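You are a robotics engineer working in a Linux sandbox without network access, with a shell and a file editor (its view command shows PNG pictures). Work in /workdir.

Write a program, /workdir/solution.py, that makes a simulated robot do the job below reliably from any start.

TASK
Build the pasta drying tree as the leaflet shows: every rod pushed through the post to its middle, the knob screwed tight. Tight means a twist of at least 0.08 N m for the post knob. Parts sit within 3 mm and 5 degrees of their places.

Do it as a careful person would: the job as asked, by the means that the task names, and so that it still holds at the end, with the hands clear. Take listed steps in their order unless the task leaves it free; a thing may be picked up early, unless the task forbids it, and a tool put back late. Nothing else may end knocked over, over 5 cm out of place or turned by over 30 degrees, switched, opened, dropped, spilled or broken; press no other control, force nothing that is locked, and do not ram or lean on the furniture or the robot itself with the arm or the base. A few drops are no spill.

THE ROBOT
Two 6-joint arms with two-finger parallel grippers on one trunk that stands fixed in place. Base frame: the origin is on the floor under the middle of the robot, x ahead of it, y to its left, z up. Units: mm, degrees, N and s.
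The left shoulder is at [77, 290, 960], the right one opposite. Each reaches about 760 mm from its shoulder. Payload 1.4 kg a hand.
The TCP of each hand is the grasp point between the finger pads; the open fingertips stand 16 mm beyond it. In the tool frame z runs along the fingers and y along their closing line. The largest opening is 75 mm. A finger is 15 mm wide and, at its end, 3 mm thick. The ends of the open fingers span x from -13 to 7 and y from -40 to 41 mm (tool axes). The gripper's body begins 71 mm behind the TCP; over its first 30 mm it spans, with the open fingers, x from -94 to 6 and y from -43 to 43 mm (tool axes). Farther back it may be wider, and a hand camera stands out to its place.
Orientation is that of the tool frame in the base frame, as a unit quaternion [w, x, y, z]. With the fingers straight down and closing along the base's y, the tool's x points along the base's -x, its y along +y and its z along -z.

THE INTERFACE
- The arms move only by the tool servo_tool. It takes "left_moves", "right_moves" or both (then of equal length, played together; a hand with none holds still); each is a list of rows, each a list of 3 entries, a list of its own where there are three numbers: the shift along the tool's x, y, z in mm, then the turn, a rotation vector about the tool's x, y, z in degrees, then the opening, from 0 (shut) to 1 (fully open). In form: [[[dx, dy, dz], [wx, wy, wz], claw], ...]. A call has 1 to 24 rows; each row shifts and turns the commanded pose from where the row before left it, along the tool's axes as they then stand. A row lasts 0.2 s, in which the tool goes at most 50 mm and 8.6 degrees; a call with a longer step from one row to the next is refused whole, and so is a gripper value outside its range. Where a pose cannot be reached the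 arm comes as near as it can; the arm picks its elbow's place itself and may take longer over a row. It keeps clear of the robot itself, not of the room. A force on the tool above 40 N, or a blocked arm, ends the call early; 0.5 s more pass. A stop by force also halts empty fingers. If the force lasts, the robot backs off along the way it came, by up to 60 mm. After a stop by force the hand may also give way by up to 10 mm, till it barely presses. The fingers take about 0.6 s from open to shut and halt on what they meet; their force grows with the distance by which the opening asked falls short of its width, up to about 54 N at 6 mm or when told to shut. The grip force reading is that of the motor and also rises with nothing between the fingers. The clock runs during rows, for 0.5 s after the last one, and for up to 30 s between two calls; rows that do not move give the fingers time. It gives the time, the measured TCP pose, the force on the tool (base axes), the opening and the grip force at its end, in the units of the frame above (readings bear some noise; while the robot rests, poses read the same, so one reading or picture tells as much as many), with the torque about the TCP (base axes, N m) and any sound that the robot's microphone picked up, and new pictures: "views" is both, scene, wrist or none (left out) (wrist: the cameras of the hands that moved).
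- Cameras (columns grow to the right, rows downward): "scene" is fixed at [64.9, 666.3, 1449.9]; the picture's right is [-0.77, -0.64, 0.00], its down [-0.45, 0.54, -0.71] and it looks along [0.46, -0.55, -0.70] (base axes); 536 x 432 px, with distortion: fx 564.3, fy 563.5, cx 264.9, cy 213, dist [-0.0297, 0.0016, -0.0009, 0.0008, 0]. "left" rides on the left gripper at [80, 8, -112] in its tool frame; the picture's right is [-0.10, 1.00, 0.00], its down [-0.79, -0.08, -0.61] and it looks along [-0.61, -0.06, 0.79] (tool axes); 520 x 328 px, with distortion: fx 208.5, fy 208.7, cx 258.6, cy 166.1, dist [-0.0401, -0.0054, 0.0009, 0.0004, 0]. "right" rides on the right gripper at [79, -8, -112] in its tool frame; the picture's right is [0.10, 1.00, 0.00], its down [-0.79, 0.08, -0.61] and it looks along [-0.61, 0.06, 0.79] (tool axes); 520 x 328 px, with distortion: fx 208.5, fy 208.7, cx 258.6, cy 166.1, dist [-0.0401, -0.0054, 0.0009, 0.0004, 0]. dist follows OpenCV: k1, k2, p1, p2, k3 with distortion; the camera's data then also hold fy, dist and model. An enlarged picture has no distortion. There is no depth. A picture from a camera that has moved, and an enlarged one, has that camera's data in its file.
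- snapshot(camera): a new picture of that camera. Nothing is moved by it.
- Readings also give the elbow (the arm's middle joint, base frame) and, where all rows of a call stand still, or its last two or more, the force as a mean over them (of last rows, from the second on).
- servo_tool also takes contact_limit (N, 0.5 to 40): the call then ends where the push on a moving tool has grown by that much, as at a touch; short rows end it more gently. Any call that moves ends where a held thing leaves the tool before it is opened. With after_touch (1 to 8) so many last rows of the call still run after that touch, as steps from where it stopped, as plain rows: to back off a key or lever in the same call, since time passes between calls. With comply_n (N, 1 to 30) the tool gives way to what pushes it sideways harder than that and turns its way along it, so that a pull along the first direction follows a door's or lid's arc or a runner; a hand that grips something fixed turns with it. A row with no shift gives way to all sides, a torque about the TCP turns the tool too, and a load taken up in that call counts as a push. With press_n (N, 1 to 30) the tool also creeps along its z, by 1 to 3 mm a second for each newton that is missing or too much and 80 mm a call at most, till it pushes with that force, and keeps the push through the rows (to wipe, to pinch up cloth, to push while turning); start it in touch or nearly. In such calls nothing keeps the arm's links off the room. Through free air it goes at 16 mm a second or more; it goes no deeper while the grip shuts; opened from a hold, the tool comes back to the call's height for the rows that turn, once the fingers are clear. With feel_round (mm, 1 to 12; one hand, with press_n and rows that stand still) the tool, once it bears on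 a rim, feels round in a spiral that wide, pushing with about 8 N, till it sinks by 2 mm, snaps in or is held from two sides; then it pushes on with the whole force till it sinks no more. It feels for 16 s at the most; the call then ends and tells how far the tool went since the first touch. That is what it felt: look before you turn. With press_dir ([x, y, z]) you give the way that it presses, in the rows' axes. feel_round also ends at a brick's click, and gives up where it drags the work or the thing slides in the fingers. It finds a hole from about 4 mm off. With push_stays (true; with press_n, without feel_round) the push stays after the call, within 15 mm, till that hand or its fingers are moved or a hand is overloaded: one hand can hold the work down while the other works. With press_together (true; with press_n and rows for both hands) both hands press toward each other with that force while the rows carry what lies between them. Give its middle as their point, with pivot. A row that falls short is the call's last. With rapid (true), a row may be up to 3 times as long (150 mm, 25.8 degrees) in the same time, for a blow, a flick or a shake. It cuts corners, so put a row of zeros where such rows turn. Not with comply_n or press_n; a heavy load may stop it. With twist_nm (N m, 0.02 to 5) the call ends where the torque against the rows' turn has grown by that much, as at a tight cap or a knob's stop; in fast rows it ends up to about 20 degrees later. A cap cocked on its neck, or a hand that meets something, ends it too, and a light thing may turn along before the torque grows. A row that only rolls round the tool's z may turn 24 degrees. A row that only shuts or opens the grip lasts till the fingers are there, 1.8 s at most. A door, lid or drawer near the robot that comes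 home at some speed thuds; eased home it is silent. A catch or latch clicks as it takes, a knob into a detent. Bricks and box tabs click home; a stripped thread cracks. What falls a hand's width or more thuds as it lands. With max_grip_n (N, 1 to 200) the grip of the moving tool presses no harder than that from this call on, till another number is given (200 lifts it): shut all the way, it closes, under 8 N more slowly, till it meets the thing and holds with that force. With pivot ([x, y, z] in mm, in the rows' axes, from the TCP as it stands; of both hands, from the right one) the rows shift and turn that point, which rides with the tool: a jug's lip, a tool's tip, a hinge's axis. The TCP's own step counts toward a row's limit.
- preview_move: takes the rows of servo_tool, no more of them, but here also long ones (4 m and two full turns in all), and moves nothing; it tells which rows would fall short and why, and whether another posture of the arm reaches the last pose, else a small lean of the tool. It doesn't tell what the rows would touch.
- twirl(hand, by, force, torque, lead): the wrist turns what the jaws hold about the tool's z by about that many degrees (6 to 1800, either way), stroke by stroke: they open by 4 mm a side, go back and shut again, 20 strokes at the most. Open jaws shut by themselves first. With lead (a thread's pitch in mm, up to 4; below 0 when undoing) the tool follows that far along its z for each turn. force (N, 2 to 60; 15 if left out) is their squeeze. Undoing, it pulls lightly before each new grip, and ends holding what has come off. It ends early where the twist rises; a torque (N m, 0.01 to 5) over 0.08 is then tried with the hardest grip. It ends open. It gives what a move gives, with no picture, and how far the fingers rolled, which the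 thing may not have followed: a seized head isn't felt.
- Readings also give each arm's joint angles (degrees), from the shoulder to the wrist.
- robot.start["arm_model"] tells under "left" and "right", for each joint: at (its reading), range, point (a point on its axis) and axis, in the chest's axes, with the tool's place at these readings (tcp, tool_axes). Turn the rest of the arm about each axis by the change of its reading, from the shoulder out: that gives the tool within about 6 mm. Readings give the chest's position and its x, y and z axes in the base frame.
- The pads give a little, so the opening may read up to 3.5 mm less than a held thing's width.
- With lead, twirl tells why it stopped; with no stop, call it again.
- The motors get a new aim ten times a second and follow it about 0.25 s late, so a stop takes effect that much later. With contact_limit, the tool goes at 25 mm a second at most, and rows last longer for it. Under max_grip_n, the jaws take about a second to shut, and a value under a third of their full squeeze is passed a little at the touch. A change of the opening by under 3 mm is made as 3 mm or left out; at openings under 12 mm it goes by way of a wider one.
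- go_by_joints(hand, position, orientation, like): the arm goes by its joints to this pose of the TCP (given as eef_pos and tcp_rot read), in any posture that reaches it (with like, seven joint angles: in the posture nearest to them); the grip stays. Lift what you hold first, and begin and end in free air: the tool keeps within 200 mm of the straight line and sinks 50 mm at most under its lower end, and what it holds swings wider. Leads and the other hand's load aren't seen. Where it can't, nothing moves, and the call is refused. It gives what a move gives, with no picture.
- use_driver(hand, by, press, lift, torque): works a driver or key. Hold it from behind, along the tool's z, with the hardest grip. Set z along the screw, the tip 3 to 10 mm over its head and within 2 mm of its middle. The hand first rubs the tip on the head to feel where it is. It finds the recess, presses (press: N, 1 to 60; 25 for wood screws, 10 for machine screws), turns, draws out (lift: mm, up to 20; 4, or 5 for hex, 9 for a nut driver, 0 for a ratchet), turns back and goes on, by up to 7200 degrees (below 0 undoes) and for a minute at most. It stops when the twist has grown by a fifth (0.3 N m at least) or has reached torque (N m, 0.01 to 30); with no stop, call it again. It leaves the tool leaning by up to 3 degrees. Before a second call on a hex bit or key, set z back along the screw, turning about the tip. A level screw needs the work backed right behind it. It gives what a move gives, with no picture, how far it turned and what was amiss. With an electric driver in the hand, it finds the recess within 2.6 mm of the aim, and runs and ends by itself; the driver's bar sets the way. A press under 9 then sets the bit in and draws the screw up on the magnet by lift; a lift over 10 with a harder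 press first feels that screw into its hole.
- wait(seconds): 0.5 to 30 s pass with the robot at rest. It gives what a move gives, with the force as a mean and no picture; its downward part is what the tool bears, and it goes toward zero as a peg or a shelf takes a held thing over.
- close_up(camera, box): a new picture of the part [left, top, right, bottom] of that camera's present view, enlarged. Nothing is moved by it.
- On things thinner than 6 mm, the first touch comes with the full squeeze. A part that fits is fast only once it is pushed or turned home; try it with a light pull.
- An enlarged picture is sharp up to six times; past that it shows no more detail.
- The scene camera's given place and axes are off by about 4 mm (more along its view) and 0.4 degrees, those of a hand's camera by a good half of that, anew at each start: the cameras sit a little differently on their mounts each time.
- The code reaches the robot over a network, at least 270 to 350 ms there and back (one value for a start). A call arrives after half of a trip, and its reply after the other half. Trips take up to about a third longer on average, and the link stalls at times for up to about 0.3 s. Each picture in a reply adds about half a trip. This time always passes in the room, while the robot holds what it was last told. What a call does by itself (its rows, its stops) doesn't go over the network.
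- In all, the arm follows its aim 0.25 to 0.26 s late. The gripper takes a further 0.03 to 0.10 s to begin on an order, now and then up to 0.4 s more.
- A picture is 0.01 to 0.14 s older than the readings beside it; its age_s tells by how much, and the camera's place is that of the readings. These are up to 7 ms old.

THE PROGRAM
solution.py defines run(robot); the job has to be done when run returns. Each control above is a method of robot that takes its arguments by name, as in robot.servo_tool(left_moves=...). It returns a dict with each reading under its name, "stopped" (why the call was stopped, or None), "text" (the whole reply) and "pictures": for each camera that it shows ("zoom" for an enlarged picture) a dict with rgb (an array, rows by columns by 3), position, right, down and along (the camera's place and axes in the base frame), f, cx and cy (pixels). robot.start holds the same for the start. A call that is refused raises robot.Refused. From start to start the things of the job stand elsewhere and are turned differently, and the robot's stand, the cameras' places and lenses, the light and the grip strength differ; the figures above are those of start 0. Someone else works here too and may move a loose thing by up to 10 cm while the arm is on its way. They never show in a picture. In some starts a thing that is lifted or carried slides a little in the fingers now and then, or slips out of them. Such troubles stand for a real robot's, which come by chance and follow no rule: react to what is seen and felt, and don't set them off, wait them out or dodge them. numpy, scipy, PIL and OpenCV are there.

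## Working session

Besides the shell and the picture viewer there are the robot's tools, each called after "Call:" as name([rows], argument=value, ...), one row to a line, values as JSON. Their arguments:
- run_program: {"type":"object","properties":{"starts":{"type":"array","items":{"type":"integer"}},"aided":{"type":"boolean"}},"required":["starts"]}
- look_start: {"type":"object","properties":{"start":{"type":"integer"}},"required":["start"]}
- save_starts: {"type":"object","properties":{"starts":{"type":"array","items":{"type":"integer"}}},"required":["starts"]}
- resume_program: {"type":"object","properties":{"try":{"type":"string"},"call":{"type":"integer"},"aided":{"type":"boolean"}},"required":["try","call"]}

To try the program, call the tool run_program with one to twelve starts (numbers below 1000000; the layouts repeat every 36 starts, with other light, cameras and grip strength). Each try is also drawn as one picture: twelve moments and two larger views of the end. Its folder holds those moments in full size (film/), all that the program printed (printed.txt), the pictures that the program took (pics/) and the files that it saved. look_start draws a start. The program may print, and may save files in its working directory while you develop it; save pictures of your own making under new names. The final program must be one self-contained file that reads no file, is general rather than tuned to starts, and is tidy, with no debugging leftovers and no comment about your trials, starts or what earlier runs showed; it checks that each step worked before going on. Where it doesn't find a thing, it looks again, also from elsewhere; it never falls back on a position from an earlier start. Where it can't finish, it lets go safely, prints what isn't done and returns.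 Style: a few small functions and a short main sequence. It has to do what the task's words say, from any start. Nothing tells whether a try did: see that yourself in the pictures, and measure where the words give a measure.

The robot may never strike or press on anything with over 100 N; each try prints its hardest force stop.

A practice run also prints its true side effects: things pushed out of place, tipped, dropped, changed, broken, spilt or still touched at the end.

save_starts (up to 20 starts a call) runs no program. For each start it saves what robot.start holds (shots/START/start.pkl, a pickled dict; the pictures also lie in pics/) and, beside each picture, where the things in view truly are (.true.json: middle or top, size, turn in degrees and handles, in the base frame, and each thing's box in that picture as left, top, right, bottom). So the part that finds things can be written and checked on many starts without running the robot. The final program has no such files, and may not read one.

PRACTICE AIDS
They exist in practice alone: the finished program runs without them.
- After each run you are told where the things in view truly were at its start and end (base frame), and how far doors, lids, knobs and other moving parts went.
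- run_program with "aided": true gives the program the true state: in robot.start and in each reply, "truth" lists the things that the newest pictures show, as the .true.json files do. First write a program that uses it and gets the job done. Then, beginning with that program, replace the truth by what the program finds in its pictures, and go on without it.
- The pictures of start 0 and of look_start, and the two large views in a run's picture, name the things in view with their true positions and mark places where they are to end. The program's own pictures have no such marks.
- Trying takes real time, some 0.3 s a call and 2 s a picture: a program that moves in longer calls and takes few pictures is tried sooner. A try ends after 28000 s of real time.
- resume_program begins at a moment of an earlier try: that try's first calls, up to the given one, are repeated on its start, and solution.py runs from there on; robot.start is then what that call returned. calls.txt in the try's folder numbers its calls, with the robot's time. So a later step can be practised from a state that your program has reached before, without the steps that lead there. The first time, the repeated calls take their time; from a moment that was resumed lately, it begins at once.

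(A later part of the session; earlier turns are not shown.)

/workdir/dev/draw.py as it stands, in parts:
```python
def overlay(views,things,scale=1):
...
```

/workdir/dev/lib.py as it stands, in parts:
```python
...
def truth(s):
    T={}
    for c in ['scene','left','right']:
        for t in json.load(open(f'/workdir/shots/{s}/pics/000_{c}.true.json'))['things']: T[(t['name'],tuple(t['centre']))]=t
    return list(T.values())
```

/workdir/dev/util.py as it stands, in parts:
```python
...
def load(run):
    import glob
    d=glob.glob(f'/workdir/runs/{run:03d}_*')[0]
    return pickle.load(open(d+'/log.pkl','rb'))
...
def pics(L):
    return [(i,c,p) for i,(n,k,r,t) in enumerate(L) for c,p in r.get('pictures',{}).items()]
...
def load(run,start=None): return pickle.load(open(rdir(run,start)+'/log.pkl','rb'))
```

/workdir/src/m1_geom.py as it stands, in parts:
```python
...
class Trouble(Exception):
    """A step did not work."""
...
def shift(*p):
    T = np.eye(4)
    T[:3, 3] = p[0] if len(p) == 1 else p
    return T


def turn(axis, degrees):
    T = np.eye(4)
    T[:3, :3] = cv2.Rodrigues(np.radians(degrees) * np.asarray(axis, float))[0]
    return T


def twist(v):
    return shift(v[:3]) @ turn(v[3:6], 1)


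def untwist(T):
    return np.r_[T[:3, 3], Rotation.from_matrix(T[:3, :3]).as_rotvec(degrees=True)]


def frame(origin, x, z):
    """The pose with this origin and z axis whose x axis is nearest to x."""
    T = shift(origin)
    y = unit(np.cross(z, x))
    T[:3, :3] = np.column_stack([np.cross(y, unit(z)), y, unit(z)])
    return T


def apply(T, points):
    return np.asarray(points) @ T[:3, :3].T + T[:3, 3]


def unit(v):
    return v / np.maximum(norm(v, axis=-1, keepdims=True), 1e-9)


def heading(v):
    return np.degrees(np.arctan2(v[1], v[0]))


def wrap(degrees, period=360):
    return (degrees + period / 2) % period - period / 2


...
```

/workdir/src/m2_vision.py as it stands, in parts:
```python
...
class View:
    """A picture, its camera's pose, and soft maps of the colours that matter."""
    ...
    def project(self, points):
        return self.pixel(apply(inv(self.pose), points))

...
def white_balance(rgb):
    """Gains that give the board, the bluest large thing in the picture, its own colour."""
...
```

```bash
cd /workdir; cat src/m2_vision.py; for f in util lib draw base0 kin; do echo "## $f"; cat dev/$f.py; done; cat dev/t1.py
```

```text
# ---------------------------------------------------------------- pictures

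class View:
    """A picture, its camera's pose, and soft maps of the colours that matter."""

    def __init__(self, picture, pose, balance):
        self.pose = pose
        self.focal = np.array([picture["f"], picture.get("fy", picture["f"])])
        self.centre = np.array([picture["cx"], picture["cy"]])
        self.dist = picture.get("dist", np.zeros(5))
        self.size = np.array(picture["rgb"].shape[1::-1])
        self.rgb = cv2.GaussianBlur(np.float32(picture["rgb"] * balance), (0, 0), .7) + 3

    def pixel(self, local):
        """Pixels of points given in the camera's frame."""
        x, y = (local[..., i] / np.maximum(local[..., 2], 1e-3) for i in (0, 1))
        k1, k2, p1, p2 = self.dist[:4]
        r = np.minimum(x * x + y * y, 3.2)
        g = 1 + k1 * r + k2 * r * r
        return np.stack([x * g + 2 * p1 * x * y + p2 * (r + 2 * x * x),
                         y * g + p1 * (r + 2 * y * y) + 2 * p2 * x * y], -1) * self.focal + self.centre

    def project(self, points):
        return self.pixel(apply(inv(self.pose), points))

    def shows(self, uv):
        return ((uv > 2) & (uv < self.size - 3)).all(-1)

    def sample(self, uv):
        flat = np.float32(np.clip(uv, -9, 999)).reshape(len(uv), -1, 2)
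        return cv2.remap(self.rgb, flat, None, cv2.INTER_LINEAR,
                         borderMode=cv2.BORDER_REPLICATE).reshape(uv.shape[:-1] + (3,))

    def colours(self, points):
        """Blue, wood and pale at these places; all zero where a place is hidden or out of view."""
        uv = self.project(points)
        return classes(self.sample(uv))[..., :3] * self.shows(uv)[..., None]


def classes(rgb):
    """How far each colour is that of the board, dark wood, pale wood and the robot."""
    warm, red = np.log(rgb[..., 0] / rgb[..., 2]), np.log(rgb[..., 0] / rgb[..., 1])
    blue, wood = ramp(-red, .12, .19), ramp(red, .19, .26)
    grey = (1 - blue) * ramp(-warm, -.12, -.02) * ramp(-rgb.mean(-1), -125, -105)
    return np.stack([blue, wood, ramp(warm, .12, .27) * (1 - wood), grey], -1)


def white_balance(rgb):
    """Gains that give the board, the bluest large thing in the picture, its own colour."""
    c = cv2.blur(np.float32(rgb), (5, 5)).reshape(-1, 3) + 3
    c = c[c.mean(1) > 45]
    red = np.log(c[:, 0] / c[:, 1])
    board = np.median(c[red < np.percentile(red, 1) + .06], 0)
    return np.exp([-.24, 0, .18]) * board[1] / board


def find_edges(view, outline, reach):
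    """For each outline point: the likeliest edge across it, the normal, a weight, and if it shows."""
    uv = view.pixel(outline[:, :3])
    tangent = unit(view.pixel(outline[:, :3] + .1 * outline[:, 3:6]) - uv)
    normal = tangent[:, ::-1] * [-1, 1]
    steps = np.arange(-int(reach) - 4, int(reach) + 5.)
    across = uv[:, None] + steps[:, None] * normal[:, None]
    c = sum(view.sample(across + k * tangent[:, None]) for k in (-1.5, 0, 1.5)) / 3
    slope, steps = norm(c[:, 4:-2] - c[:, 2:-4], axis=2), steps[3:-3]
    warm, light, grey = np.log(c[..., 0] / c[..., 2]), np.log(c.sum(2)), classes(c)[..., 3]
    inner, outer = warm[:, 1:-5], warm[:, 5:-1]
    darker, clear = light[:, 5:-1] - light[:, 1:-5], 1 - grey[:, 6:]
    likely = np.choose(outline[:, 6:7].astype(int), [
        ramp(inner, -.15, .2) * ramp(inner - outer + np.abs(darker), 0, .15) * clear,
        ramp(inner, 0, .2) * ramp(inner - outer - darker, 0, .2) * clear,
        ramp(darker, .1, .4) * ramp(outer, .1, .3),
        ramp(-inner, .1, .25) * ramp(outer - inner, .1, .4),
        .5 * ramp(np.minimum(inner, outer), .2, .4)])
    peak = (slope >= np.roll(slope, 1, 1)) & (slope > np.roll(slope, -1, 1))
    score = (peak * np.sqrt(slope) * likely * np.exp(-.5 * (steps / reach) ** 2))[:, 1:-1]
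    rows, best = np.arange(len(uv)), score.argmax(1) + 1
    a, b, c = (slope[rows, best + k] for k in (-1, 0, 1))
    offset = steps[best] + np.clip(.5 * (a - c) / np.minimum(a - 2 * b + c, -1e-6), -.5, .5)
    hidden = grey[:, len(steps) // 2:len(steps) // 2 + 7].max(1) > .7
    shows = (outline[:, 7] > 0) & (outline[:, 2] > 20) & view.shows(uv)
    weight = shows * ramp(b * likely[rows, best], 4, 20) * (score.max(1) > 0)
    return uv + offset[:, None] * normal, normal, weight, shows & ~hidden


class Fit:
    """Parameters x that lay the things of a model on the edges in some views.

    model(x) lists (pose, shape) pairs, or (pose, shape, view) for what only one view shows.
    x is drawn to zero with the given spread; reaches are the search widths in pixels.
    """

    def __init__(self, views, model, spread, reaches, start=None):
        self.x = np.zeros(len(spread)) if start is None else np.array(start, float)
        prior = np.diag(1 / np.square(np.array(spread, float)))
        for reach in reaches:
            r, weight, shows, J = self.linearise(views, model, reach)
            step = np.zeros(len(spread))
            for scale in np.geomspace(reach / 2, max(.6, reach / 8), 6):
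                w = weight / (1 + ((r + J @ step) / scale) ** 2) ** 2
                self.information = J.T @ (J * w[:, None]) + prior
                step = -np.linalg.solve(self.information, J.T @ (w * r) + prior @ self.x)
            self.x = self.x + step
        self.good = (weight > .2) & (np.abs(r + J @ step) < 1.2)
        self.count, self.shows = self.good.sum(), shows | self.good
        self.share = self.count / max(1, self.shows.sum())
        self.poses = [thing[0] for thing in model(self.x)]

    def linearise(self, views, model, reach):
        nudged = [model(self.x + d) for d in 1e-3 * np.eye(len(self.x))]
        out, self.owner = [], []
        for view, (k, (pose, shape, *only_in)) in itertools.product(views, enumerate(model(self.x))):
            if only_in and view not in only_in:
                continue
            to_camera = inv(view.pose)
            outline = shape(inv(to_camera @ pose)[:3, 3])
            outline = outline[outline[:, 7] > 0]
            edge, normal, weight, shows = find_edges(view, moved(to_camera @ pose, outline), reach)
            r = [((view.pixel(apply(to_camera @ T, outline[:, :3])) - edge) * normal).sum(1) * (weight > 0)
                 for T in [pose] + [things[k][0] for things in nudged]]
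            out.append((r[0], weight, shows, (np.column_stack(r[1:]) - r[0][:, None]) / 1e-3))
            self.owner += [k] * len(weight)
        return [np.concatenate(column) for column in zip(*out)]

    def support(self, k):
        """How many edge points of thing k were found, and what share that is of those in view."""
        mine = np.array(self.owner) == k
        return self.good[mine].sum(), self.good[mine].sum() / max(1, self.shows[mine].sum())


CELL = 4
MAP_X, MAP_Y = np.arange(60, 800, CELL), np.arange(-640, 640, CELL)


def plan_view(view, z):
    """The picture's colour classes as a map of the level z."""
    return view.colours(np.stack(np.meshgrid(MAP_X, MAP_Y, z, indexing="ij"), -1)[:, :, 0])


def best_matches(plan, template, extent, yaws, count=1):
    """Poses at which a template (a function of x and y) agrees best with a map, best first."""
    ticks = np.arange(-extent, extent + 1, CELL)
    cells = grid(ticks, ticks, [0])
    scores = []
    for yaw in yaws:
        kernel = template(*apply(turn(Z, -yaw), cells).T[:2]).reshape(len(ticks), len(ticks), -1)
        scores.append(sum(cv2.filter2D(np.float32(plan[..., c]), -1, np.float32(kernel[..., c]),
                                       borderType=cv2.BORDER_CONSTANT) for c in range(plan.shape[2])))
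    scores, found = np.array(scores), []
    for _ in range(count):
        k, i, j = np.unravel_index(scores.argmax(), scores.shape)
        found.append(shift(MAP_X[i], MAP_Y[j], 0) @ turn(Z, yaws[k]))
        scores[:, max(0, i - 8):i + 9, max(0, j - 8):j + 9] = -np.inf
    return found


def board_template(x, y):
    inside = (np.abs(x) < 170) & (np.abs(y) < 400)
    rim = (np.abs(x) < 200) & (np.abs(y) < 430) & ~inside
    rod = (np.abs(x) < 140) & (np.abs(y[:, None] - RACK_Y).min(1) < 7)
    return np.column_stack([inside - 2. * rim - 2. * rod, 0 * x, 2. * rim + 3. * rod - inside])


def sight_board(view, guess=None):
    """The board's pose as this view has it, or None. Without a guess it is sought everywhere."""
    if guess is None:
        plan = plan_view(view, BOARD_Z + 8)
        flat = shift(BOARD_Z * Z) @ best_matches(plan, board_template, 440, np.arange(-12, 13, 2))[0]
        guesses = [flat @ shift(x, y, 0) for x, y in grid((0, -15, 15), (0, -20, 20))]
    else:
        guesses = [guess]
    fits = []
    for T in guesses:
        fits.append(Fit([view], lambda x: [(T @ twist(x), board_shape)], [30, 30, 30, 4, 4, 4], (10, 6, 4, 2.5, 2)))
        if fits[-1].share > .7:
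            break
    best = max(fits, key=lambda fit: fit.count)
    return best if best.count > 60 and best.share > .4 else None
## util
import numpy as np, cv2, pickle
def load(run):
    import glob
    d=glob.glob(f'/workdir/runs/{run:03d}_*')[0]
    return pickle.load(open(d+'/log.pkl','rb'))
def mont(ims,name,cols=3,labels=None,size=None):
    h=max(i.shape[0] for i in ims); w=max(i.shape[1] for i in ims)
    out=np.zeros((h*((len(ims)+cols-1)//cols),w*cols,3),np.uint8)
    for k,im in enumerate(ims):
        im=np.ascontiguousarray(im).copy()
        if labels: cv2.putText(im,str(labels[k]),(4,18),0,0.6,(255,255,0),2)
        out[k//cols*h:k//cols*h+im.shape[0],k%cols*w:k%cols*w+im.shape[1]]=im
    if size: out=cv2.resize(out,None,fx=size,fy=size,interpolation=cv2.INTER_AREA)
    cv2.imwrite('/workdir/pics/'+name+'.png',out[:,:,::-1])
def pics(L):
    return [(i,c,p) for i,(n,k,r,t) in enumerate(L) for c,p in r.get('pictures',{}).items()]
import glob
def rdir(run,start=None): return sorted(glob.glob(f'/workdir/runs/{run:03d}_*'+('' if start is None else f'start{start}')))[0]
def load(run,start=None): return pickle.load(open(rdir(run,start)+'/log.pkl','rb'))
## lib
import glob,pickle,json
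from util import *
for f in sorted(glob.glob('/workdir/src/m*.py'))+['/workdir/dev/draw.py']: exec(compile(open(f).read(),f,'exec'))
np.set_printoptions(precision=2,suppress=True,linewidth=190)
def truth(s):
    T={}
    for c in ['scene','left','right']:
        for t in json.load(open(f'/workdir/shots/{s}/pics/000_{c}.true.json'))['things']: T[(t['name'],tuple(t['centre']))]=t
    return list(T.values())
## draw
def overlay(views,things,scale=1):
    out=[]
    for v in views:
        im=np.uint8(np.clip(v.rgb-3,0,255)); im=cv2.resize(im,None,fx=scale,fy=scale,interpolation=cv2.INTER_CUBIC)
        for pose,shape,*o in things:
            if o and v not in o: continue
            E=seen_at(inv(v.pose)@pose,shape); E=E[E[:,7]>0]
            if not len(E): continue
            e,n,w,sh=find_edges(v,E,2); uv=v.pixel(E[:,:3]); good=(w>.2)&(np.abs(((uv-e)*n).sum(1))<1.2)
            for p,g,s,ok in zip(uv,good,sh,v.shows(uv)):
                if ok: cv2.circle(im,tuple(int(round(((q+.5)*scale-.5)*8)) for q in p),8,(0,255,0) if g else (255,0,0) if s else (255,255,0),-1,cv2.LINE_AA,3)
        out.append(im)
    return out
def campose(p): return frame(p['position'],np.array(p['right']),np.array(p['along']))
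## base0
import numpy as np, cv2, pickle, time, os
from scipy.spatial.transform import Rotation as Rot
LOG=[]
def log(*a): print(*a,file=open('log.txt','a'))
def q2R(q): return Rot.from_quat([q[1],q[2],q[3],q[0]]).as_matrix()
def R2q(R):
    q=Rot.from_matrix(R).as_quat(); return [float(q[3]),*map(float,q[:3])]
def rv(v): return Rot.from_rotvec(np.radians(v)).as_matrix()
DOWN=np.diag([-1.,1,-1])
class B:
    def __init__(s,robot):
        s.r=robot; s.last=robot.start; LOG.append(('start',{},robot.start,time.time()))
        s.cmd={h:s.pose(h) for h in('left','right')}; s.grip={'left':1.,'right':1.}
    def call(s,name,**k):
        r=getattr(s.r,name)(**k); LOG.append((name,k,r,time.time()))
        if 'left_eef_pos' in r: s.last=r
        return r
    def pose(s,h): return np.array(s.last[h+'_eef_pos'],float),q2R(s.last[h+'_tcp_rot'])
    def rows(s,h,p,R,step=30,turn=6,grip=None):
        p0,R0=s.cmd[h]; g=s.grip[h] if grip is None else grip
        w=Rot.from_matrix(R0.T@R).as_rotvec(degrees=True); d=np.array(p)-p0
        n=max(1,int(np.ceil(max(np.linalg.norm(d)/step,np.linalg.norm(w)/turn))))
        out=[]
        for i in range(n):
            Ri=R0@rv(w*i/n); out.append([(Ri.T@d/n).tolist(),(w/n).tolist(),g])
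        s.cmd[h]=(np.array(p,float),R); s.grip[h]=g
        return out
    def go(s,h,p,R=None,step=30,turn=6,grip=None,still=0,**k):
        R=s.cmd[h][1] if R is None else R
        rows=s.rows(h,p,R,step,turn,grip); rows+=[[[0,0,0],[0,0,0],s.grip[h]]]*still
        while rows:
            r=s.call('servo_tool',**{h+'_moves':rows[:24]},**k); rows=rows[24:]
        pm,Rm=s.pose(h)
        log(len(LOG)-1,h,'cmd',np.round(p,1),'err',np.round(pm-p,1),'rot',np.round(Rot.from_matrix(Rm@R.T).as_rotvec(degrees=True),2),'F',r[h+'_wrist_force'],'q',r[h+'_joint angles'],r['stopped'])
        return r
def save(): pickle.dump(LOG,open('log.pkl','wb'))
## kin
import numpy as np, pickle
from scipy.spatial.transform import Rotation as Rot
from scipy.optimize import least_squares
def rv(v): return Rot.from_rotvec(np.radians(v)).as_matrix()
def q2R(q): return Rot.from_quat([q[1],q[2],q[3],q[0]]).as_matrix()
J=[0,1,3,4,5,6]
class Kin:
    def __init__(s,start,h):
        m=start['arm_model'][h]; c=np.array(start['chest position'])
        s.at=np.array(m['at'])[J]; s.pt=np.array(m['point'])[J]+c; s.ax=np.array(m['axis'])[J]
        s.ax/=np.linalg.norm(s.ax,axis=1)[:,None]
        s.rng=np.array(m['range'])[J]; s.tcp=np.array(m['tcp'])+c; s.R=Rot.from_matrix(np.array(m['tool_axes']).T).as_matrix()
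    def fk(s,q,full=False):
        R=np.eye(3); t=np.zeros(3); pts=[]; axs=[]
        for i in range(6):
            pts.append(R@s.pt[i]+t); axs.append(R@s.ax[i])
            Ri=rv(s.ax[i]*(q[i]-s.at[i])); t=R@(s.pt[i]-Ri@s.pt[i])+t; R=R@Ri
        if full: return R@s.tcp+t,R@s.R,np.array(pts),np.array(axs)
        return R@s.tcp+t,R@s.R
    def ik(s,p,R,q0=None,it=40):
        q=s.at.copy() if q0 is None else np.array(q0,float)
        for _ in range(it):
            pp,RR,pts,axs=s.fk(q,True)
            e=np.r_[p-pp,200*Rot.from_matrix(R@RR.T).as_rotvec()]
            if np.linalg.norm(e)<.05: break
            Jm=np.vstack([np.cross(axs,pp-pts).T,200*axs.T])
            dq=np.degrees(np.linalg.solve(Jm.T@Jm+100*np.eye(6),Jm.T@e))
            q=np.clip(q+dq*min(1,25/np.abs(dq).max()),s.rng[:,0],s.rng[:,1])
        return q,np.linalg.norm(e)
from lib import *; import time
ims=[]
for s in range(20):
    d=pickle.load(open(f'../shots/{s}/start.pkl','rb')); b=[t for t in truth(s) if t['name']=='dowel board'][0]; row=[]; t0=time.time()
    for c in('scene','left','right'):
        p=d['pictures'][c]; v=View(p,campose(p),white_balance(p['rgb'])); f=sight_board(v)
        if f is None: row.append('NONE'); ims+=overlay([v],[]); continue
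        u=untwist(f.poses[0])-[*b['centre'][:2],752,0,0,b['yaw']+90]; row.append('%3d %.2f '%(f.count,f.share)+' '.join('%3.0f'%a for a in u))
        if f.share<.55: ims+=overlay([v],[(f.poses[0],board_shape)])
    print('%2d'%s,' | '.join(row),'%.1f'%(time.time()-t0))
print(len(ims)); ims and mont(ims[:9],'a',3)
```

View /workdir/start0/pics/000_scene.png

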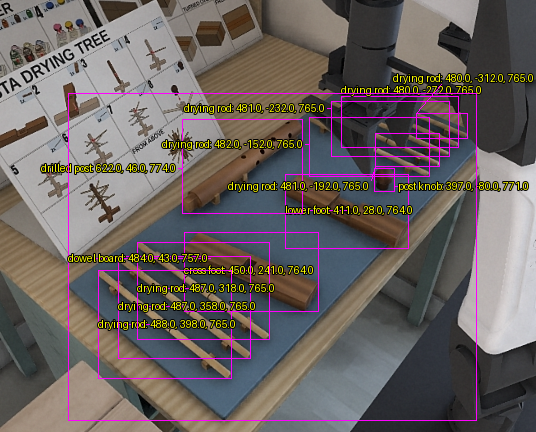

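```bash
cd /workdir; cat solution.py; cat survey.py | head -60; cat shots/0/pics/000_scene.true.json | head -c 3500; ls pics; cat dev/g5.py | head -80
```

```text
import numpy as np, cv2, pickle, time, os
from scipy.spatial.transform import Rotation as Rot
LOG=[]
def log(*a): print(*a,file=open('log.txt','a'))
def q2R(q): return Rot.from_quat([q[1],q[2],q[3],q[0]]).as_matrix()
def R2q(R):
    q=Rot.from_matrix(R).as_quat(); return [float(q[3]),*map(float,q[:3])]
def rv(v): return Rot.from_rotvec(np.radians(v)).as_matrix()
DOWN=np.diag([-1.,1,-1])
class B:
    def __init__(s,robot):
        s.r=robot; s.last=robot.start; LOG.append(('start',{},robot.start,time.time()))
        s.cmd={h:s.pose(h) for h in('left','right')}; s.grip={'left':1.,'right':1.}
    def call(s,name,**k):
        r=getattr(s.r,name)(**k); LOG.append((name,k,r,time.time()))
        if 'left_eef_pos' in r: s.last=r
        return r
    def pose(s,h): return np.array(s.last[h+'_eef_pos'],float),q2R(s.last[h+'_tcp_rot'])
    def rows(s,h,p,R,step=30,turn=6,grip=None):
        p0,R0=s.cmd[h]; g=s.grip[h] if grip is None else grip
        w=Rot.from_matrix(R0.T@R).as_rotvec(degrees=True); d=np.array(p)-p0
        n=max(1,int(np.ceil(max(np.linalg.norm(d)/step,np.linalg.norm(w)/turn))))
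        out=[]
        for i in range(n):
            Ri=R0@rv(w*i/n); out.append([(Ri.T@d/n).tolist(),(w/n).tolist(),g])
        s.cmd[h]=(np.array(p,float),R); s.grip[h]=g
        return out
    def go(s,h,p,R=None,step=30,turn=6,grip=None,still=0,**k):
        R=s.cmd[h][1] if R is None else R
        rows=s.rows(h,p,R,step,turn,grip); rows+=[[[0,0,0],[0,0,0],s.grip[h]]]*still
        while rows:
            r=s.call('servo_tool',**{h+'_moves':rows[:24]},**k); rows=rows[24:]
        pm,Rm=s.pose(h)
        log(len(LOG)-1,h,'cmd',np.round(p,1),'err',np.round(pm-p,1),'rot',np.round(Rot.from_matrix(Rm@R.T).as_rotvec(degrees=True),2),'F',r[h+'_wrist_force'],'q',r[h+'_joint angles'],r['stopped'])
        return r
def save(): pickle.dump(LOG,open('log.pkl','wb'))
import numpy as np, pickle
from scipy.spatial.transform import Rotation as Rot
from scipy.optimize import least_squares
def rv(v): return Rot.from_rotvec(np.radians(v)).as_matrix()
def q2R(q): return Rot.from_quat([q[1],q[2],q[3],q[0]]).as_matrix()
J=[0,1,3,4,5,6]
class Kin:
    def __init__(s,start,h):
        m=start['arm_model'][h]; c=np.array(start['chest position'])
        s.at=np.array(m['at'])[J]; s.pt=np.array(m['point'])[J]+c; s.ax=np.array(m['axis'])[J]
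        s.ax/=np.linalg.norm(s.ax,axis=1)[:,None]
        s.rng=np.array(m['range'])[J]; s.tcp=np.array(m['tcp'])+c; s.R=Rot.from_matrix(np.array(m['tool_axes']).T).as_matrix()
    def fk(s,q,full=False):
        R=np.eye(3); t=np.zeros(3); pts=[]; axs=[]
        for i in range(6):
            pts.append(R@s.pt[i]+t); axs.append(R@s.ax[i])
            Ri=rv(s.ax[i]*(q[i]-s.at[i])); t=R@(s.pt[i]-Ri@s.pt[i])+t; R=R@Ri
        if full: return R@s.tcp+t,R@s.R,np.array(pts),np.array(axs)
        return R@s.tcp+t,R@s.R
    def ik(s,p,R,q0=None,it=40):
        q=s.at.copy() if q0 is None else np.array(q0,float)
        for _ in range(it):
            pp,RR,pts,axs=s.fk(q,True)
            e=np.r_[p-pp,200*Rot.from_matrix(R@RR.T).as_rotvec()]
            if np.linalg.norm(e)<.05: break
            Jm=np.vstack([np.cross(axs,pp-pts).T,200*axs.T])
            dq=np.degrees(np.linalg.solve(Jm.T@Jm+100*np.eye(6),Jm.T@e))
            q=np.clip(q+dq*min(1,25/np.abs(dq).max()),s.rng[:,0],s.rng[:,1])
        return q,np.linalg.norm(e)
def run(robot):
    b=B(robot); K={h:Kin(robot.start,h) for h in('left','right')}; q={h:K[h].ik(*b.pose(h))[0] for h in K}; OUT=[]
    def ori(az,pitch,roll=0): return rv([0,0,az])@rv([0,pitch-90,0])@DOWN@rv([0,0,roll])
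    def path(h,Qs,tag,still=1,g=0,**k):
        rows=[]
        for Q,n in Qs:
            n=n or max(1,int(np.ceil(np.abs(Q-q[h]).max()/4)))
            for i in range(n): rows+=b.rows(h,*K[h].fk(q[h]+(Q-q[h])*(i+1)/n),50,8.5,grip=g)
            q[h]=Q.copy()
        r=b.call('servo_tool',**{h+'_moves':rows+[[[0,0,0],[0,0,0],g]]*still},**k)
        OUT.append((tag,q[h].copy(),K[h].ik(*b.pose(h),q[h])[0],np.array(r[h+'_joint angles'])[J],r[h+'_wrist_force'],r[h+'_moment'],r[h+'_eef_pos'],r['stopped']))
    h='left'; rng=np.random.default_rng(0)
    try:
        q0=np.array([15,25,85,35,90,10.]); path(h,[(q0,0)],'go',views='wrist')
        back=np.array([1.5,-3,2.5,2,2,2])
        for name,n,sc in(('n1',1,1),('n3',3,1),('n8',8,1),('half3',3,.7)):
            for k in range(8):
                t=q0+rng.uniform(-.3,.3,6); path(h,[(t+back*sc,1),(t+back*sc,1),(t,n)],name)
        for k in range(8):
            t=q0+rng.uniform(-.3,.3,6); a=np.array([.35,1,.6,.45,.45,.45])
            path(h,[(t+a*s,1) for s in(2.2,2.2,-1.9,-1.9,1.6,1.6,-1.3,-1.3,1,1,-.7,-.7,0)],'dither')
        for p,R in(([400,140],ori(0,90)),([440,130],ori(-20,60)),([440,130],ori(40,60,60))):
            path(h,[(K[h].ik(np.r_[p,830],R,q[h])[0],0)],'go')
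            for z in (780,770,764,760,756,752,748,744,752,760,780,830):
                path(h,[(K[h].ik(np.r_[p,z],R,q[h])[0],2 if z not in(780,830) else 4)],('press',z),still=4)
    finally: save(); pickle.dump(OUT,open('out.pkl','wb'))
import pickle,json,numpy as np,cv2,sys
ims=[]
for s in range(20):
    d=pickle.load(open(f'shots/{s}/start.pkl','rb'))
    im=d['pictures']['scene']['rgb'].copy(); cv2.putText(im,str(s),(5,25),0,0.9,(255,255,0),2); ims.append(im)
    T={}
    for c in ['scene','left','right']:
        for t in json.load(open(f'shots/{s}/pics/000_{c}.true.json'))['things']:
            T[(t['name'],tuple(t['centre']))]=t
    print('---',s,'scene',d['pictures']['scene']['position'],d['pictures']['scene']['along'],d['pictures']['scene']['f'],d['pictures']['scene']['rgb'].shape,d['pictures']['left']['rgb'].shape,d['pictures']['left']['f'],'chest',d['chest position'])
    rods=[t for t in T.values() if t['name']=='drying rod']
    for t in T.values():
        if t['name']!='drying rod': print('  ',t['name'],t['centre'],t['size'],t['yaw'],t['tilt'])
    print('   rods',len(rods),[(t['centre'][:2],t['yaw']) for t in rods],rods[0]['size'])
for k in range(0,20,6):
    g=ims[k:k+6]
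    while len(g)<6:g.append(np.zeros_like(ims[0]))
    g=[cv2.resize(x,(536,432)) for x in g]
    cv2.imwrite(f'pics/m{k}.png',np.vstack([np.hstack(g[:3]),np.hstack(g[3:])])[:,:,::-1])
{"time_s": 0.0, "things": [{"name": "lower foot", "centre": [411.0, 28.0, 764.0], "size": [220.0, 44.0, 24.0], "yaw": 4.0, "tilt": 0, "foot_top_z": [752.0, 776.0], "box": [285, 174, 408, 248]}, {"name": "cross foot", "centre": [450.0, 241.0, 764.0], "size": [220.0, 44.0, 24.0], "yaw": 10.0, "tilt": 0, "foot_top_z": [752.0, 776.0], "box": [184, 232, 318, 311]}, {"name": "drilled post", "centre": [622.0, 46.0, 774.0], "size": [36.0, 36.0, 324.0], "yaw": -138.0, "tilt": 90, "foot_top_z": [756.0, 792.0], "box": [182, 119, 302, 213]}, {"name": "drying rod", "centre": [488.0, 398.0, 765.0], "size": [280.0, 10.0, 10.0], "yaw": -1.0, "tilt": 0, "foot_top_z": [760.0, 770.0], "box": [98, 270, 231, 378]}, {"name": "drying rod", "centre": [487.0, 358.0, 765.0], "size": [280.0, 10.0, 10.0], "yaw": -1.0, "tilt": 0, "foot_top_z": [760.0, 770.0], "box": [118, 256, 250, 358]}, {"name": "drying rod", "centre": [487.0, 318.0, 765.0], "size": [280.0, 10.0, 10.0], "yaw": -1.0, "tilt": 0, "foot_top_z": [760.0, 770.0], "box": [137, 242, 269, 339]}, {"name": "drying rod", "centre": [482.0, -152.0, 765.0], "size": [280.0, 10.0, 10.0], "yaw": -1.0, "tilt": 0, "foot_top_z": [760.0, 770.0], "box": [309, 117, 429, 176]}, {"name": "drying rod", "centre": [481.0, -192.0, 765.0], "size": [280.0, 10.0, 10.0], "yaw": -1.0, "tilt": 0, "foot_top_z": [760.0, 770.0], "box": [375, 133, 439, 166]}, {"name": "drying rod", "centre": [481.0, -232.0, 765.0], "size": [280.0, 10.0, 10.0], "yaw": -1.0, "tilt": 0, "foot_top_z": [760.0, 770.0], "box": [331, 101, 449, 156]}, {"name": "drying rod", "centre": [480.0, -272.0, 765.0], "size":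 [280.0, 10.0, 10.0], "yaw": -1.0, "tilt": 0, "foot_top_z": [760.0, 770.0], "box": [341, 96, 458, 147]}, {"name": "drying rod", "centre": [480.0, -312.0, 765.0], "size": [280.0, 10.0, 10.0], "yaw": -1.0, "tilt": 0, "foot_top_z": [760.0, 770.0], "box": [416, 113, 467, 138]}, {"name": "post knob", "centre": [397.0, -80.0, 771.0], "size": [34.0, 34.0, 38.0], "yaw": 164.0, "tilt": 0, "foot_top_z": [752.0, 790.0], "box": [374, 168, 394, 191]}, {"name": "dowel board", "centre": [484.0, 43.0, 757.0], "size": [800.0, 340.0, 34.0], "yaw": -91.0, "tilt": 0, "foot_top_z": [740.0, 774.0], "box": [68, 93, 476, 420]}]}a.png
b.png
m0.png
m12.png
m18.png
m6.png
exec(open('g4.py').read().split("    for name,use")[0]+'''
    def prevq(i):
        qi=np.array(L[i][2][h+'_joint angles'])[kin.J]; j=i-1; s=np.zeros(6)
        while j>=0 and (s==0).any():
            if h+'_joint angles' in L[j][2]:
                d=qi-np.array(L[j][2][h+'_joint angles'])[kin.J]; s=np.where((s==0)&(np.abs(d)>1),np.sign(d),s)
            j-=1
        return s
    S={d[0]:prevq(d[0]) for d in D}
    for name,use in(('dir',[0,1,3]),('gsign',[0,1,4]),('grav+dir',[0,1,2,3]),('all',[0,1,2,3,4])):
        def res(x,full=False):
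            X=np.zeros((5,6)); X[use]=x.reshape(-1,6); out=[]
            for i,q,Tc,Tct,Tr in D:
                dq=X[0]+X[2]*grav(q)+X[3]*S[i]+X[4]*np.tanh(grav(q)/.05)
                T=frame(*K.fk(q+dq))@inv(frame(*K.fk(q)))@Tc@twist(X[1]*[1,1,1,.1,.1,.1])
                out.append(logT(inv(T@frame([0,0,200]))@Tct@frame([0,0,200])))
            out=np.array(out)
            return out if full else np.r_[(out*[1,1,1,4,4,4]).ravel(),x*.1]
        s=least_squares(res,np.zeros(6*len(use)),loss='soft_l1'); r=res(s.x,True)
        print(h,name,'rms',r.std(0),'x',s.x)
''')
```

```bash
cd /workdir/dev; cat > t2.py <<'E'
from lib import *
for s in range(0,20,3):
    d=pickle.load(open(f'../shots/{s}/start.pkl','rb'))
    print(s,d['chest position'],d['chest axes'],d['left_joint angles'],d['left_eef_pos'],d['right_eef_pos'],d['pictures']['left']['f'],d['pictures']['left']['rgb'].shape,d['pictures']['right']['rgb'].shape)
print(d.keys())
L=load(5)
for i,c,p in pics(L)[:40:6]: print(i,L[i][0],L[i][1] if L[i][0]!='servo_tool' else '',c,{k:(v if k!='rgb' else v.shape) for k,v in p.items()})
E
python3 t2.py; cat ../runs/005_start0/calls.txt | head -8 | cut -c1-250; ls ../runs/005_start0
```

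```text
0 [-0.0, -0.1, 960.2] [[1.0, -0.0004, 0.0], [0.0004, 1.0, 0.0], [0.0, 0.0, 1.0]] [30.4, 15.0, 0.0, 81.5, 83.1, 89.5, 30.3] [309.0, 126.7, 1006.5] [252.2, -108.7, 1019.6] 208.5 (328, 520, 3) (328, 520, 3)
3 [0.0, 0.0, 960.2] [[1.0, -0.0004, 0.0], [0.0004, 1.0, 0.0], [0.0, 0.0, 1.0]] [17.0, 14.7, 0.0, 89.1, 77.1, 90.5, 17.0] [337.5, 203.2, 975.3] [304.0, -138.1, 976.4] 208.5 (328, 520, 3) (328, 520, 3)
6 [0.0, -0.3, 960.1] [[1.0, -0.0004, 0.0], [0.0004, 1.0, 0.0], [0.0, 0.0, 1.0]] [32.3, 17.5, 0.0, 85.2, 77.1, 89.6, 31.9] [313.3, 111.0, 975.9] [310.4, -127.3, 975.0] 208.5 (328, 520, 3) (328, 520, 3)
9 [-0.0, -0.1, 959.9] [[1.0, -0.0004, 0.0], [0.0004, 1.0, 0.0], [0.0, 0.0, 1.0]] [33.0, 18.9, 0.0, 83.2, 77.5, 89.4, 32.7] [316.4, 103.2, 976.6] [331.9, -212.1, 975.2] 208.5 (328, 520, 3) (328, 520, 3)
12 [0.0, 0.0, 960.0] [[1.0, -0.0004, 0.0], [0.0004, 1.0, 0.0], [0.0, 0.0, 1.0]] [41.8, 13.4, 0.0, 79.8, 86.2, 90.2, 41.7] [263.8, 79.2, 1022.2] [365.6, -214.5, 974.9] 208.5 (328, 520, 3) (328, 520, 3)
15 [-0.0, 0.1, 960.0] [[1.0, -0.0004, 0.0], [0.0004, 1.0, 0.0], [0.0, 0.0, 1.0]] [30.6, 14.6, 0.0, 88.9, 76.3, 89.5, 30.3] [307.7, 126.1, 976.0] [342.9, -194.0, 975.6] 208.5 (328, 520, 3) (328, 520, 3)
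18 [-0.1, 0.0, 960.0] [[1.0, -0.0004, 0.0], [0.0004, 1.0, 0.0], [0.0, 0.0, 1.0]] [30.8, 15.3, 0.0, 88.1, 76.2, 90.4, 30.7] [312.0, 125.4, 975.5] [292.0, -161.0, 975.2] 208.5 (328, 520, 3) (328, 520, 3)
dict_keys(['stopped', 'text', 't', 'left_eef_pos', 'left_tcp_rot', 'left_wrist_force', 'left_moment', 'left_width', 'left_grip_force', 'left_joint angles', 'left_elbow', 'right_eef_pos', 'right_tcp_rot', 'right_wrist_force', 'right_moment', 'right_width', 'right_grip_force', 'right_joint angles', 'right_elbow', 'chest position', 'chest axes', 'pictures', 'arm_model'])
0 start {} scene {'position': array([  64.9,  666.3, 1449.9]), 'right': array([-0.77, -0.64,  0.  ]), 'down': array([-0.45,  0.54, -0.71]), 'along': array([ 0.46, -0.55, -0.7 ]), 'f': 564.3, 'cx': 264.9, 'cy': 213.0, 'fy': 563.5, 'dist': array([-0.03,  0.  , -0.  ,  0.  ,  0.  ]), 'model': 'radial', 'age_s': 0.033, 'rgb': (432, 536, 3)}
5 close_up {'camera': 'scene', 'box': [np.float64(253.79129108534792), np.float64(87.1804749463069), np.float64(343.12462441868126), np.float64(159.1804749463069)]} zoom {'position': array([  64.9,  666.3, 1449.9]), 'right': array([-0.77, -0.64,  0.  ]), 'down': array([-0.45,  0.54, -0.71]), 'along': array([ 0.46, -0.55, -0.7 ]), 'f': 3383.8, 'cx': 66.5, 'cy': 756.5, 'age_s': 0.042, 'rgb': (434, 536, 3)}
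11 close_up {'camera': 'scene', 'box': [np.float64(89.52759068037781), np.float64(233.11679638502994), np.float64(178.86092401371113), np.float64(305.11679638502994)]} zoom {'position': array([  64.9,  666.3, 1449.9]), 'right': array([-0.77, -0.64,  0.  ]), 'down': array([-0.45,  0.54, -0.71]), 'along': array([ 0.46, -0.55, -0.7 ]), 'f': 3356.1, 'cx': 1047.9, 'cy': -118.7, 'age_s': 0.031, 'rgb': (434, 536, 3)}
21 close_up {'camera': 'right', 'box': [np.float64(142.07831070992444), np.float64(32.06013439237505), np.float64(350.07831070992444), np.float64(163.26013439237505)]} zoom {'position': array([ 442.9, -111.6,  904.5]), 'right': array([-0.42,  0.91, -0.05]), 'down': array([0.24, 0.16, 0.96]), 'along': array([ 0.87,  0.39, -0.29]), 'f': 501.1, 'cx': 292.2, 'cy': 334.0, 'age_s': 0.021, 'rgb': (327, 520, 3)}
31 close_up {'camera': 'right', 'box': [np.float64(154.77493597971272), np.float64(48.00381689010277), np.float64(362.7749359797127), np.float64(179.20381689010276)]} zoom {'position': array([ 244.2, -178.8,  880.6]), 'right': array([-0.56,  0.83, -0.04]), 'down': array([0.22, 0.2 , 0.96]), 'along': array([ 0.8 ,  0.53, -0.29]), 'f': 507.2, 'cx': 259.7, 'cy': 295.2, 'age_s': 0.043, 'rgb': (327, 520, 3)}
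44 servo_tool  left {'position': array([ 361.2,  279.5, 1031.7]), 'right': array([0.83, 0.36, 0.42]), 'down': array([-0.04, -0.71,  0.71]), 'along': array([ 0.55, -0.61, -0.57]), 'f': 208.5, 'cx': 258.6, 'cy': 166.1, 'fy': 208.7, 'dist': array([-0.04, -0.01,  0.  ,  0.  ,  0.  ]), 'model': 'radial', 'age_s': 0.047, 'rgb': (328, 520, 3)}
56 servo_tool  left {'position': array([ 269.2,   92.1, 1000.6]), 'right': array([-0.21,  0.89, -0.4 ]), 'down': array([0.33, 0.45, 0.83]), 'along': array([ 0.92,  0.05, -0.39]), 'f': 208.5, 'cx': 258.6, 'cy': 166.1, 'fy': 208.7, 'dist': array([-0.04, -0.01,  0.  ,  0.  ,  0.  ]), 'model': 'radial', 'age_s': 0.018, 'rgb': (328, 520, 3)}
1 2.3 s servo_tool
2 2.7 s close_up
3 3.2 s close_up
4 3.7 s close_up
5 4.3 s close_up
6 4.9 s close_up
7 5.4 s close_up
8 6.0 s close_up
calls.txt
film
film.png
log.pkl
log.txt
pics
printed.txt
solution.py
```

```bash
cd /workdir; python3 - <<'E'
s=open('src/m1_geom.py').read()
s=s.replace('''def turn(axis, degrees):
    T = np.eye(4)
    T[:3, :3] = cv2.Rodrigues(np.radians(degrees) * np.asarray(axis, float))[0]
    return T
''','''def turn(axis, degrees):
    """A turn about an axis; an array of angles gives an array of poses."""
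    vector = np.multiply.outer(np.radians(degrees), np.asarray(axis, float))
    T = np.zeros(vector.shape[:-1] + (4, 4)) + np.eye(4)
    T[..., :3, :3] = cv2.Rodrigues(vector)[0] if vector.ndim == 1 else Rotation.from_rotvec(vector).as_matrix()
    return T
''')
s=s.replace('''def frame(origin, x, z):''','''def between(A, B, part):
    """The pose part of the way from A to B."""
    return A @ twist(part * untwist(inv(A) @ B))


def frame(origin, x, z):''')
open('src/m1_geom.py','w').write(s)
E
cat > src/m3_arm.py <<'E'


# ---------------------------------------------------------------- the arms

JOINT_RANGE = np.array([(-146, 171), (-86, 116), (16, 173), (-86, 86), (4, 176), (-116, 116)])
DEAD_BAND = np.array([.3, .9, .55, .5, .4, .45])           # how far friction lets a joint trail
FLANGE = shift(166.3, 0, -44) @ turn(Y, 90)
FULL_OPEN = 75


def chain(a, b, radius, end_radius=None):
    """Balls (x, y, z, radius) that fill a rod from a to b."""
    ends = np.array([[*a, radius], [*b, end_radius or radius]], float)
    return np.linspace(*ends, int(norm(ends[0, :3] - ends[1, :3]) / max(6, ends[:, 3].min())) + 2)


def carried(T, balls):
    out = np.einsum("...ij,nj->...ni", T[..., :3, :3], balls[:, :3]) + T[..., None, :3, 3]
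    return np.concatenate([out, np.broadcast_to(balls[:, 3:], out.shape[:-1] + (1,))], -1)


UPPER_ARM = chain([0, 0, 60], [0, 0, 264], 42)
FOREARM = np.vstack([chain([0, 0, 0], [50, 0, 60], 42), chain([70, 0, 60], [245, 0, 60], 36)])
WRIST = np.vstack([chain([0, 0, 0], [74, 0, 50], 38), chain([74, 0, 0], [74, 0, 50], 38)])


def hand_balls(opening, side):
    balls = [chain([-44, 0, -150], [-44, 0, -112], 42), chain([-68, 0, -92], [-20, 0, -92], 30),
             chain([0, 0, -128], [70, 6 * side, -128], 22), [[88, 8 * side, -122, 31]]]
    for s in (1, -1):
        y = s * opening / 2
        balls += [chain([-3, y + 2 * s, 10], [-14, y + 6 * s, -25], 7, 11),
                  chain([-14, y + 6 * s, -25], [-44, y + 8 * s, -65], 11, 22)]
    return np.vstack(balls)


class Arm:
    """One arm with its hand and camera. Joint angles and poses are true ones, not as read."""

    def __init__(self, robot, name):
        self.robot, self.name, self.side = robot, name, 1 if name == "left" else -1
        self.base = shift(60, 300 * self.side, 960)
        self.offset, self.mount_error = np.zeros(6), np.eye(4)
        self.take_reading(robot.start)
        self.aim, self.goal, self.lead = self.as_read, self.q_read, np.zeros(6)
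        self.opening = FULL_OPEN
        picture = robot.start["pictures"][name]
        self.camera = inv(self.as_read) @ camera_pose(picture)
        self.wide = View(picture, self.camera, white_balance(picture["rgb"]))
        self.balance = white_balance(picture["rgb"])
        self.load = np.zeros((0, 4))

    def links(self, q):
        q, s = np.asarray(q, float).T, self.side
        upper = self.base @ turn(Z, -s * q[0]) @ shift(20, 0, 0) @ turn(Y, q[1])
        fore = upper @ shift(0, 0, 264) @ turn(Y, q[2] - 90)
        wrist = fore @ shift(245, 0, 60) @ turn(Y, q[3])
        return upper, fore, wrist, wrist @ shift(74, 0, 0) @ turn(Z, s * (q[4] - 90)) @ turn(X, -s * q[5]) @ FLANGE

    def fk(self, q):
        return self.links(q)[3]

    def ik(self, T):
        """The joint angles for a pose; not a number where it is too far."""
        hand = inv(self.base) @ T @ inv(FLANGE)
        swing = heading(hand[:3, 3])
        hand = turn(Z, -swing) @ hand
        pitch, yaw, roll = Rotation.from_matrix(hand[:3, :3]).as_euler("YZX", degrees=True)
        x, _, z = hand[:3, 3] - [20, 0, 0] - 74 * turn(Y, pitch)[:3, 0]
        a, b, c = 264, np.hypot(245, 60), np.hypot(x, z)
        if not 30 < c < a + b:
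            return np.full(6, np.nan)
        lean = heading([z, x]) - np.degrees(np.arccos((a * a + c * c - b * b) / (2 * a * c)))
        bend = heading([245, 60]) + np.degrees(np.arccos((c * c - a * a - b * b) / (2 * a * b)))
        return np.array([-self.side * swing, lean, bend, wrap(pitch - lean - bend + 90),
                         90 + self.side * yaw, -self.side * roll])

    def slack(self, q):
        """How far the joints are from the ends of their ranges."""
        read = np.nan_to_num(q, nan=999) - self.offset
        return np.minimum(read - JOINT_RANGE[:, 0], JOINT_RANGE[:, 1] - read).min(-1)

    def balls(self, q, opening=None, load=None):
        hand = np.vstack([hand_balls(self.opening if opening is None else opening, self.side),
                          self.load if load is None else load])
        return np.concatenate([carried(T, b) for T, b in zip(self.links(q), (UPPER_ARM, FOREARM, WRIST, hand))], -2)

    def take_reading(self, reply):
        w, x, y, z = reply[self.name + "_tcp_rot"]
        self.as_read = shift(reply[self.name + "_eef_pos"])
        self.as_read[:3, :3] = Rotation.from_quat([x, y, z, w]).as_matrix()
        self.q_read = self.ik(self.as_read)
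        self.width = reply[self.name + "_width"]
        self.force = np.array(reply[self.name + "_wrist_force"])

    @property
    def q(self):
        return self.q_read + self.offset

    @property
    def tool(self):
        return self.fk(self.q)

    def rows(self, path):
        """Rows that lead the joints along a path, each a dead band ahead of where it is wanted."""
        rows = []
        for q in np.asarray(path) - self.offset:
            self.lead = np.clip(self.lead + 6 * (q - self.goal), -DEAD_BAND, DEAD_BAND)
            aim = self.fk(q + self.lead)
            step = untwist(inv(self.aim) @ aim)
            count = int(max(norm(step[:3]) / 48, norm(step[3:]) / 8.3)) + 1
            for left in range(count, 0, -1):
                step = untwist(inv(self.aim) @ aim) / left
                rows.append([step[:3].tolist(), step[3:].tolist(), self.opening / FULL_OPEN])
                self.aim = self.aim @ twist(step)
            self.goal = q
        return rows

    def play(self, path, **options):
        rows = self.rows(path)
        for first in range(0, len(rows), 24):
            reply = self.robot.servo_tool(**{self.name + "_moves": rows[first:first + 24]}, **options)
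            self.take_reading(reply)
            if reply["stopped"]:
                self.take_up()
                raise Trouble(f"the {self.name} arm was stopped: {reply['stopped']}")
        return reply

    def take_up(self):
        """Sets the command to where the arm stands, after a call that left it elsewhere."""
        x, y, z, w = Rotation.from_matrix(self.as_read[:3, :3]).as_quat()
        self.aim, self.goal, self.lead = self.as_read, self.q_read, np.zeros(6)
        self.take_reading(self.robot.go_by_joints(hand=self.name, position=self.aim[:3, 3].tolist(),
                                                  orientation=[w, x, y, z]))

    def straight(self, poses, step):
        """Joint angles along straight lines through the poses, so many mm a row."""
        path = []
        for A, B in zip(poses, poses[1:]):
            move = untwist(inv(A) @ B)
            count = int(max(norm(move[:3]), 4 * norm(move[3:])) / step) + 1
            path += [self.ik(A @ twist(move * (k + 1) / count)) for k in range(count)]
        return np.array(path)

    def glide(self, *poses, step=12, **options):
        path = self.straight([self.fk(self.goal + self.offset), *poses], step)
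        if self.slack(path).min() < -1.5:
            raise Trouble(f"out of the {self.name} arm's reach")
        return self.play(np.vstack([path, path[-1]]), **options)

    def sweep(self, *stations):
        """Goes by the joints through the stations, easing in and out."""
        stations = [self.goal + self.offset, *stations]
        path = []
        for a, b in zip(stations, stations[1:]):
            count = int(np.abs(b - a).max() / 5) + 3
            path += [a + (b - a) * (1 - np.cos(np.pi * (k + 1) / count)) / 2 for k in range(count)]
        return self.play(path + [path[-1]])

    def set_fingers(self, opening, **options):
        self.opening = opening
        self.play([self.goal + self.offset] * 3, **options)
        return self.width

    def placed(self, given, q_read):
        """The true pose of a camera whose pose was given at these readings."""
        return self.fk(q_read + self.offset) @ self.mount_error @ inv(self.fk(q_read)) @ given

    def look(self, at=None):
        """A picture; of just the given points, if there are any."""
        if at is None:
            picture = self.robot.snapshot(camera=self.name)["pictures"][self.name]
        else:
            picture = self.robot.close_up(camera=self.name, box=self.wide.box(apply(inv(self.tool), at)))["pictures"]["zoom"]
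        view = View(picture, self.placed(camera_pose(picture), self.q_read), self.balance)
        view.given, view.q_read = camera_pose(picture), self.q_read
        return view
E
python3 - <<'E'
s=open('/workdir/src/m2_vision.py').read()
s=s.replace('''    def sample(self, uv):''','''    def box(self, points):
        """The part of the picture, in its own proportions, that holds these points."""
        uv = np.clip(self.project(points), 0, self.size)
        half = self.size * np.clip((np.ptp(uv, axis=0) / self.size).max() + .04, 1 / 6, .98) / 2
        middle = np.clip((uv.min(0) + uv.max(0)) / 2, half, self.size - half)
        return np.r_[middle - half, middle + half].round(1).tolist()

    def sample(self, uv):''')
s=s.replace('''def classes(rgb):''','''def camera_pose(picture):
    return frame(picture["position"], picture["right"], np.array(picture["along"]))


def classes(rgb):''')
open('/workdir/src/m2_vision.py','w').write(s)
E
cat > dev/harness.py <<'E'


# ---------------------------------------------------------------- dev harness
import pickle, time, traceback, os
np.set_printoptions(precision=2, suppress=True, linewidth=190)
LOG = []
def log(*a): print('[%d]' % SPY.n, *a, file=open('log.txt', 'a'))
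class Spy:
    def __init__(s, robot, n=0):
        global SPY
        SPY = s; s.__dict__.update(r=robot, start=robot.start, Refused=robot.Refused, n=n, last=robot.start, truth={})
        LOG.append(('start', {}, robot.start, time.time())); s.note(robot.start)
    def note(s, r):
        for t in r.get('truth') or []:
            s.truth[t['name']] = t
    def __getattr__(s, name):
        if name.startswith('__'): raise AttributeError(name)
        def f(**k):
            r = getattr(s.r, name)(**k); s.n += 1; LOG.append((name, k, r, time.time())); s.note(r)
            if 'left_eef_pos' in r: s.last = r
            return r
        return f
def save(): pickle.dump(LOG, open('log.pkl', 'wb'))
def show(name, views, things=(), scale=1, cols=3):
    ims = overlay(views, things, scale)
    h = max(i.shape[0] for i in ims); w = max(i.shape[1] for i in ims); cols = min(cols, len(ims))
    out = np.zeros((h * ((len(ims) + cols - 1) // cols), w * cols, 3), np.uint8)
    for k, im in enumerate(ims): out[k // cols * h:k // cols * h + im.shape[0], k % cols * w:k % cols * w + im.shape[1]] = im
    cv2.imwrite('o%04d_%s.jpg' % (SPY.n, name), out[:, :, ::-1], [1, 92])
E
cat > dev/mk.sh <<'E'
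#!/bin/bash
# mk.sh experiment.py : sources + harness + experiment -> solution.py
cd /workdir; cat src/m*.py dev/draw.py dev/harness.py dev/$1 > solution.py; python3 -c "import ast;ast.parse(open('solution.py').read())" && wc -l solution.py
E
chmod +x dev/mk.sh
cat > dev/e1.py <<'E'
def aimed(arm, eye, at, up):
    z = unit(np.array(at, float) - eye); C = frame(eye, np.cross(z, up), z)
    return C @ inv(arm.camera)
def run(robot):
    robot = Spy(robot); L, R = Arm(robot, 'left'), Arm(robot, 'right'); OUT = []
    try:
        L.offset = np.array([0.6,0.23,0.15,-0.11,0.62,-3.85]); R.offset = np.array([-0.84,-0.13,0.63,-0.86,-2.44,-1.89])
        L.sweep(L.ik(aimed(L, [360, 200, 1020], [360, -100, 1000], Z)))
        for roll, op in ((0, 75), (90, 75), (-90, 75), (-90, 0), (45, 30), (0, 0)):
            R.opening = op
            T = shift(360, -60, 930) @ turn(Z, 0) @ turn(Y, 180) @ shift(-44, 0, 0) @ turn(Z, roll + 20) @ shift(44, 0, 0)
            q = R.ik(T); log(q); R.sweep(q); log('err', R.q - q, R.width)
            OUT.append((L.look(), R.q, R.width))
        R.sweep(R.ik(shift(400, -200, 900) @ turn(Z, 30) @ turn(Y, 130))); OUT.append((L.look(), R.q, R.width))
        L.sweep(L.ik(aimed(L, [420, 200, 1100], [250, -250, 1100], Z))); OUT.append((L.look(), R.q, R.width))
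        L.sweep(L.ik(aimed(L, [480, 100, 1000], [100, -50, 1000], Z))); OUT.append((L.look(), R.q, R.width))
        for k in range(2):
            q = R.q; R.take_up(); log('takeup', R.q - q, robot.last['text'][:300], robot.last['t'])
        r = R.set_fingers(75); log(r, robot.last['t']); r = R.set_fingers(20); log(r, robot.last['t'], robot.last['text'])
    except Exception: log(traceback.format_exc())
    finally: save(); pickle.dump([(v.__dict__, q, w) for v, q, w in OUT], open('out.pkl', 'wb'))
E
dev/mk.sh e1.py; cd dev; cat > t2.py <<'E'
from lib import *
exec(open('e1.py').read())
class Rb: start=pickle.load(open('../shots/0/start.pkl','rb'))
L=Arm(Rb,'left');R=Arm(Rb,'right')
print(L.q,R.q,untwist(inv(L.tool)@L.as_read))
for a in (aimed(L, [360, 200, 1020], [360, -100, 1000], Z),aimed(L, [420, 200, 1100], [250, -250, 1100], Z),aimed(L, [480, 100, 1000], [100, -50, 1000], Z)): print(L.ik(a),a[:3,3])
for roll in (0,90,-90,45): print(R.ik(shift(360, -60, 930) @ turn(Z, 0) @ turn(Y, 180) @ shift(-44, 0, 0) @ turn(Z, roll + 20) @ shift(44, 0, 0)))
print(R.ik(shift(400, -200, 900) @ turn(Z, 30) @ turn(Y, 130)))
E
python3 t2.py
```

```text
633 solution.py
[30.4  15.07 81.42 83.13 89.56 30.29] [39.3   7.38 87.61 84.79 90.47 38.95] [ 0. -0.  0.  0.  0.  0.]
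[  22.7    64.44  123.41 -158.03   39.99 -121.23] [ 360.26   62.54 1016.32]
[  20.53   55.29  107.03 -162.61   37.71  -84.07] [ 371.69   71.38 1105.47]
[  28.22   89.87   49.88 -179.67   52.88  -30.24] [ 352.3    49.31 1005.47]
[34.9  33.93 71.82 74.25 90.   54.9 ]
[ 34.9   33.93  71.82  74.25  90.   144.9 ]
[ 34.9   33.93  71.82  74.25  90.   -35.1 ]
[34.9  33.93 71.82 74.25 90.   99.9 ]
[ 11.23  -6.72 142.17  -3.9   75.73 -12.33]
```

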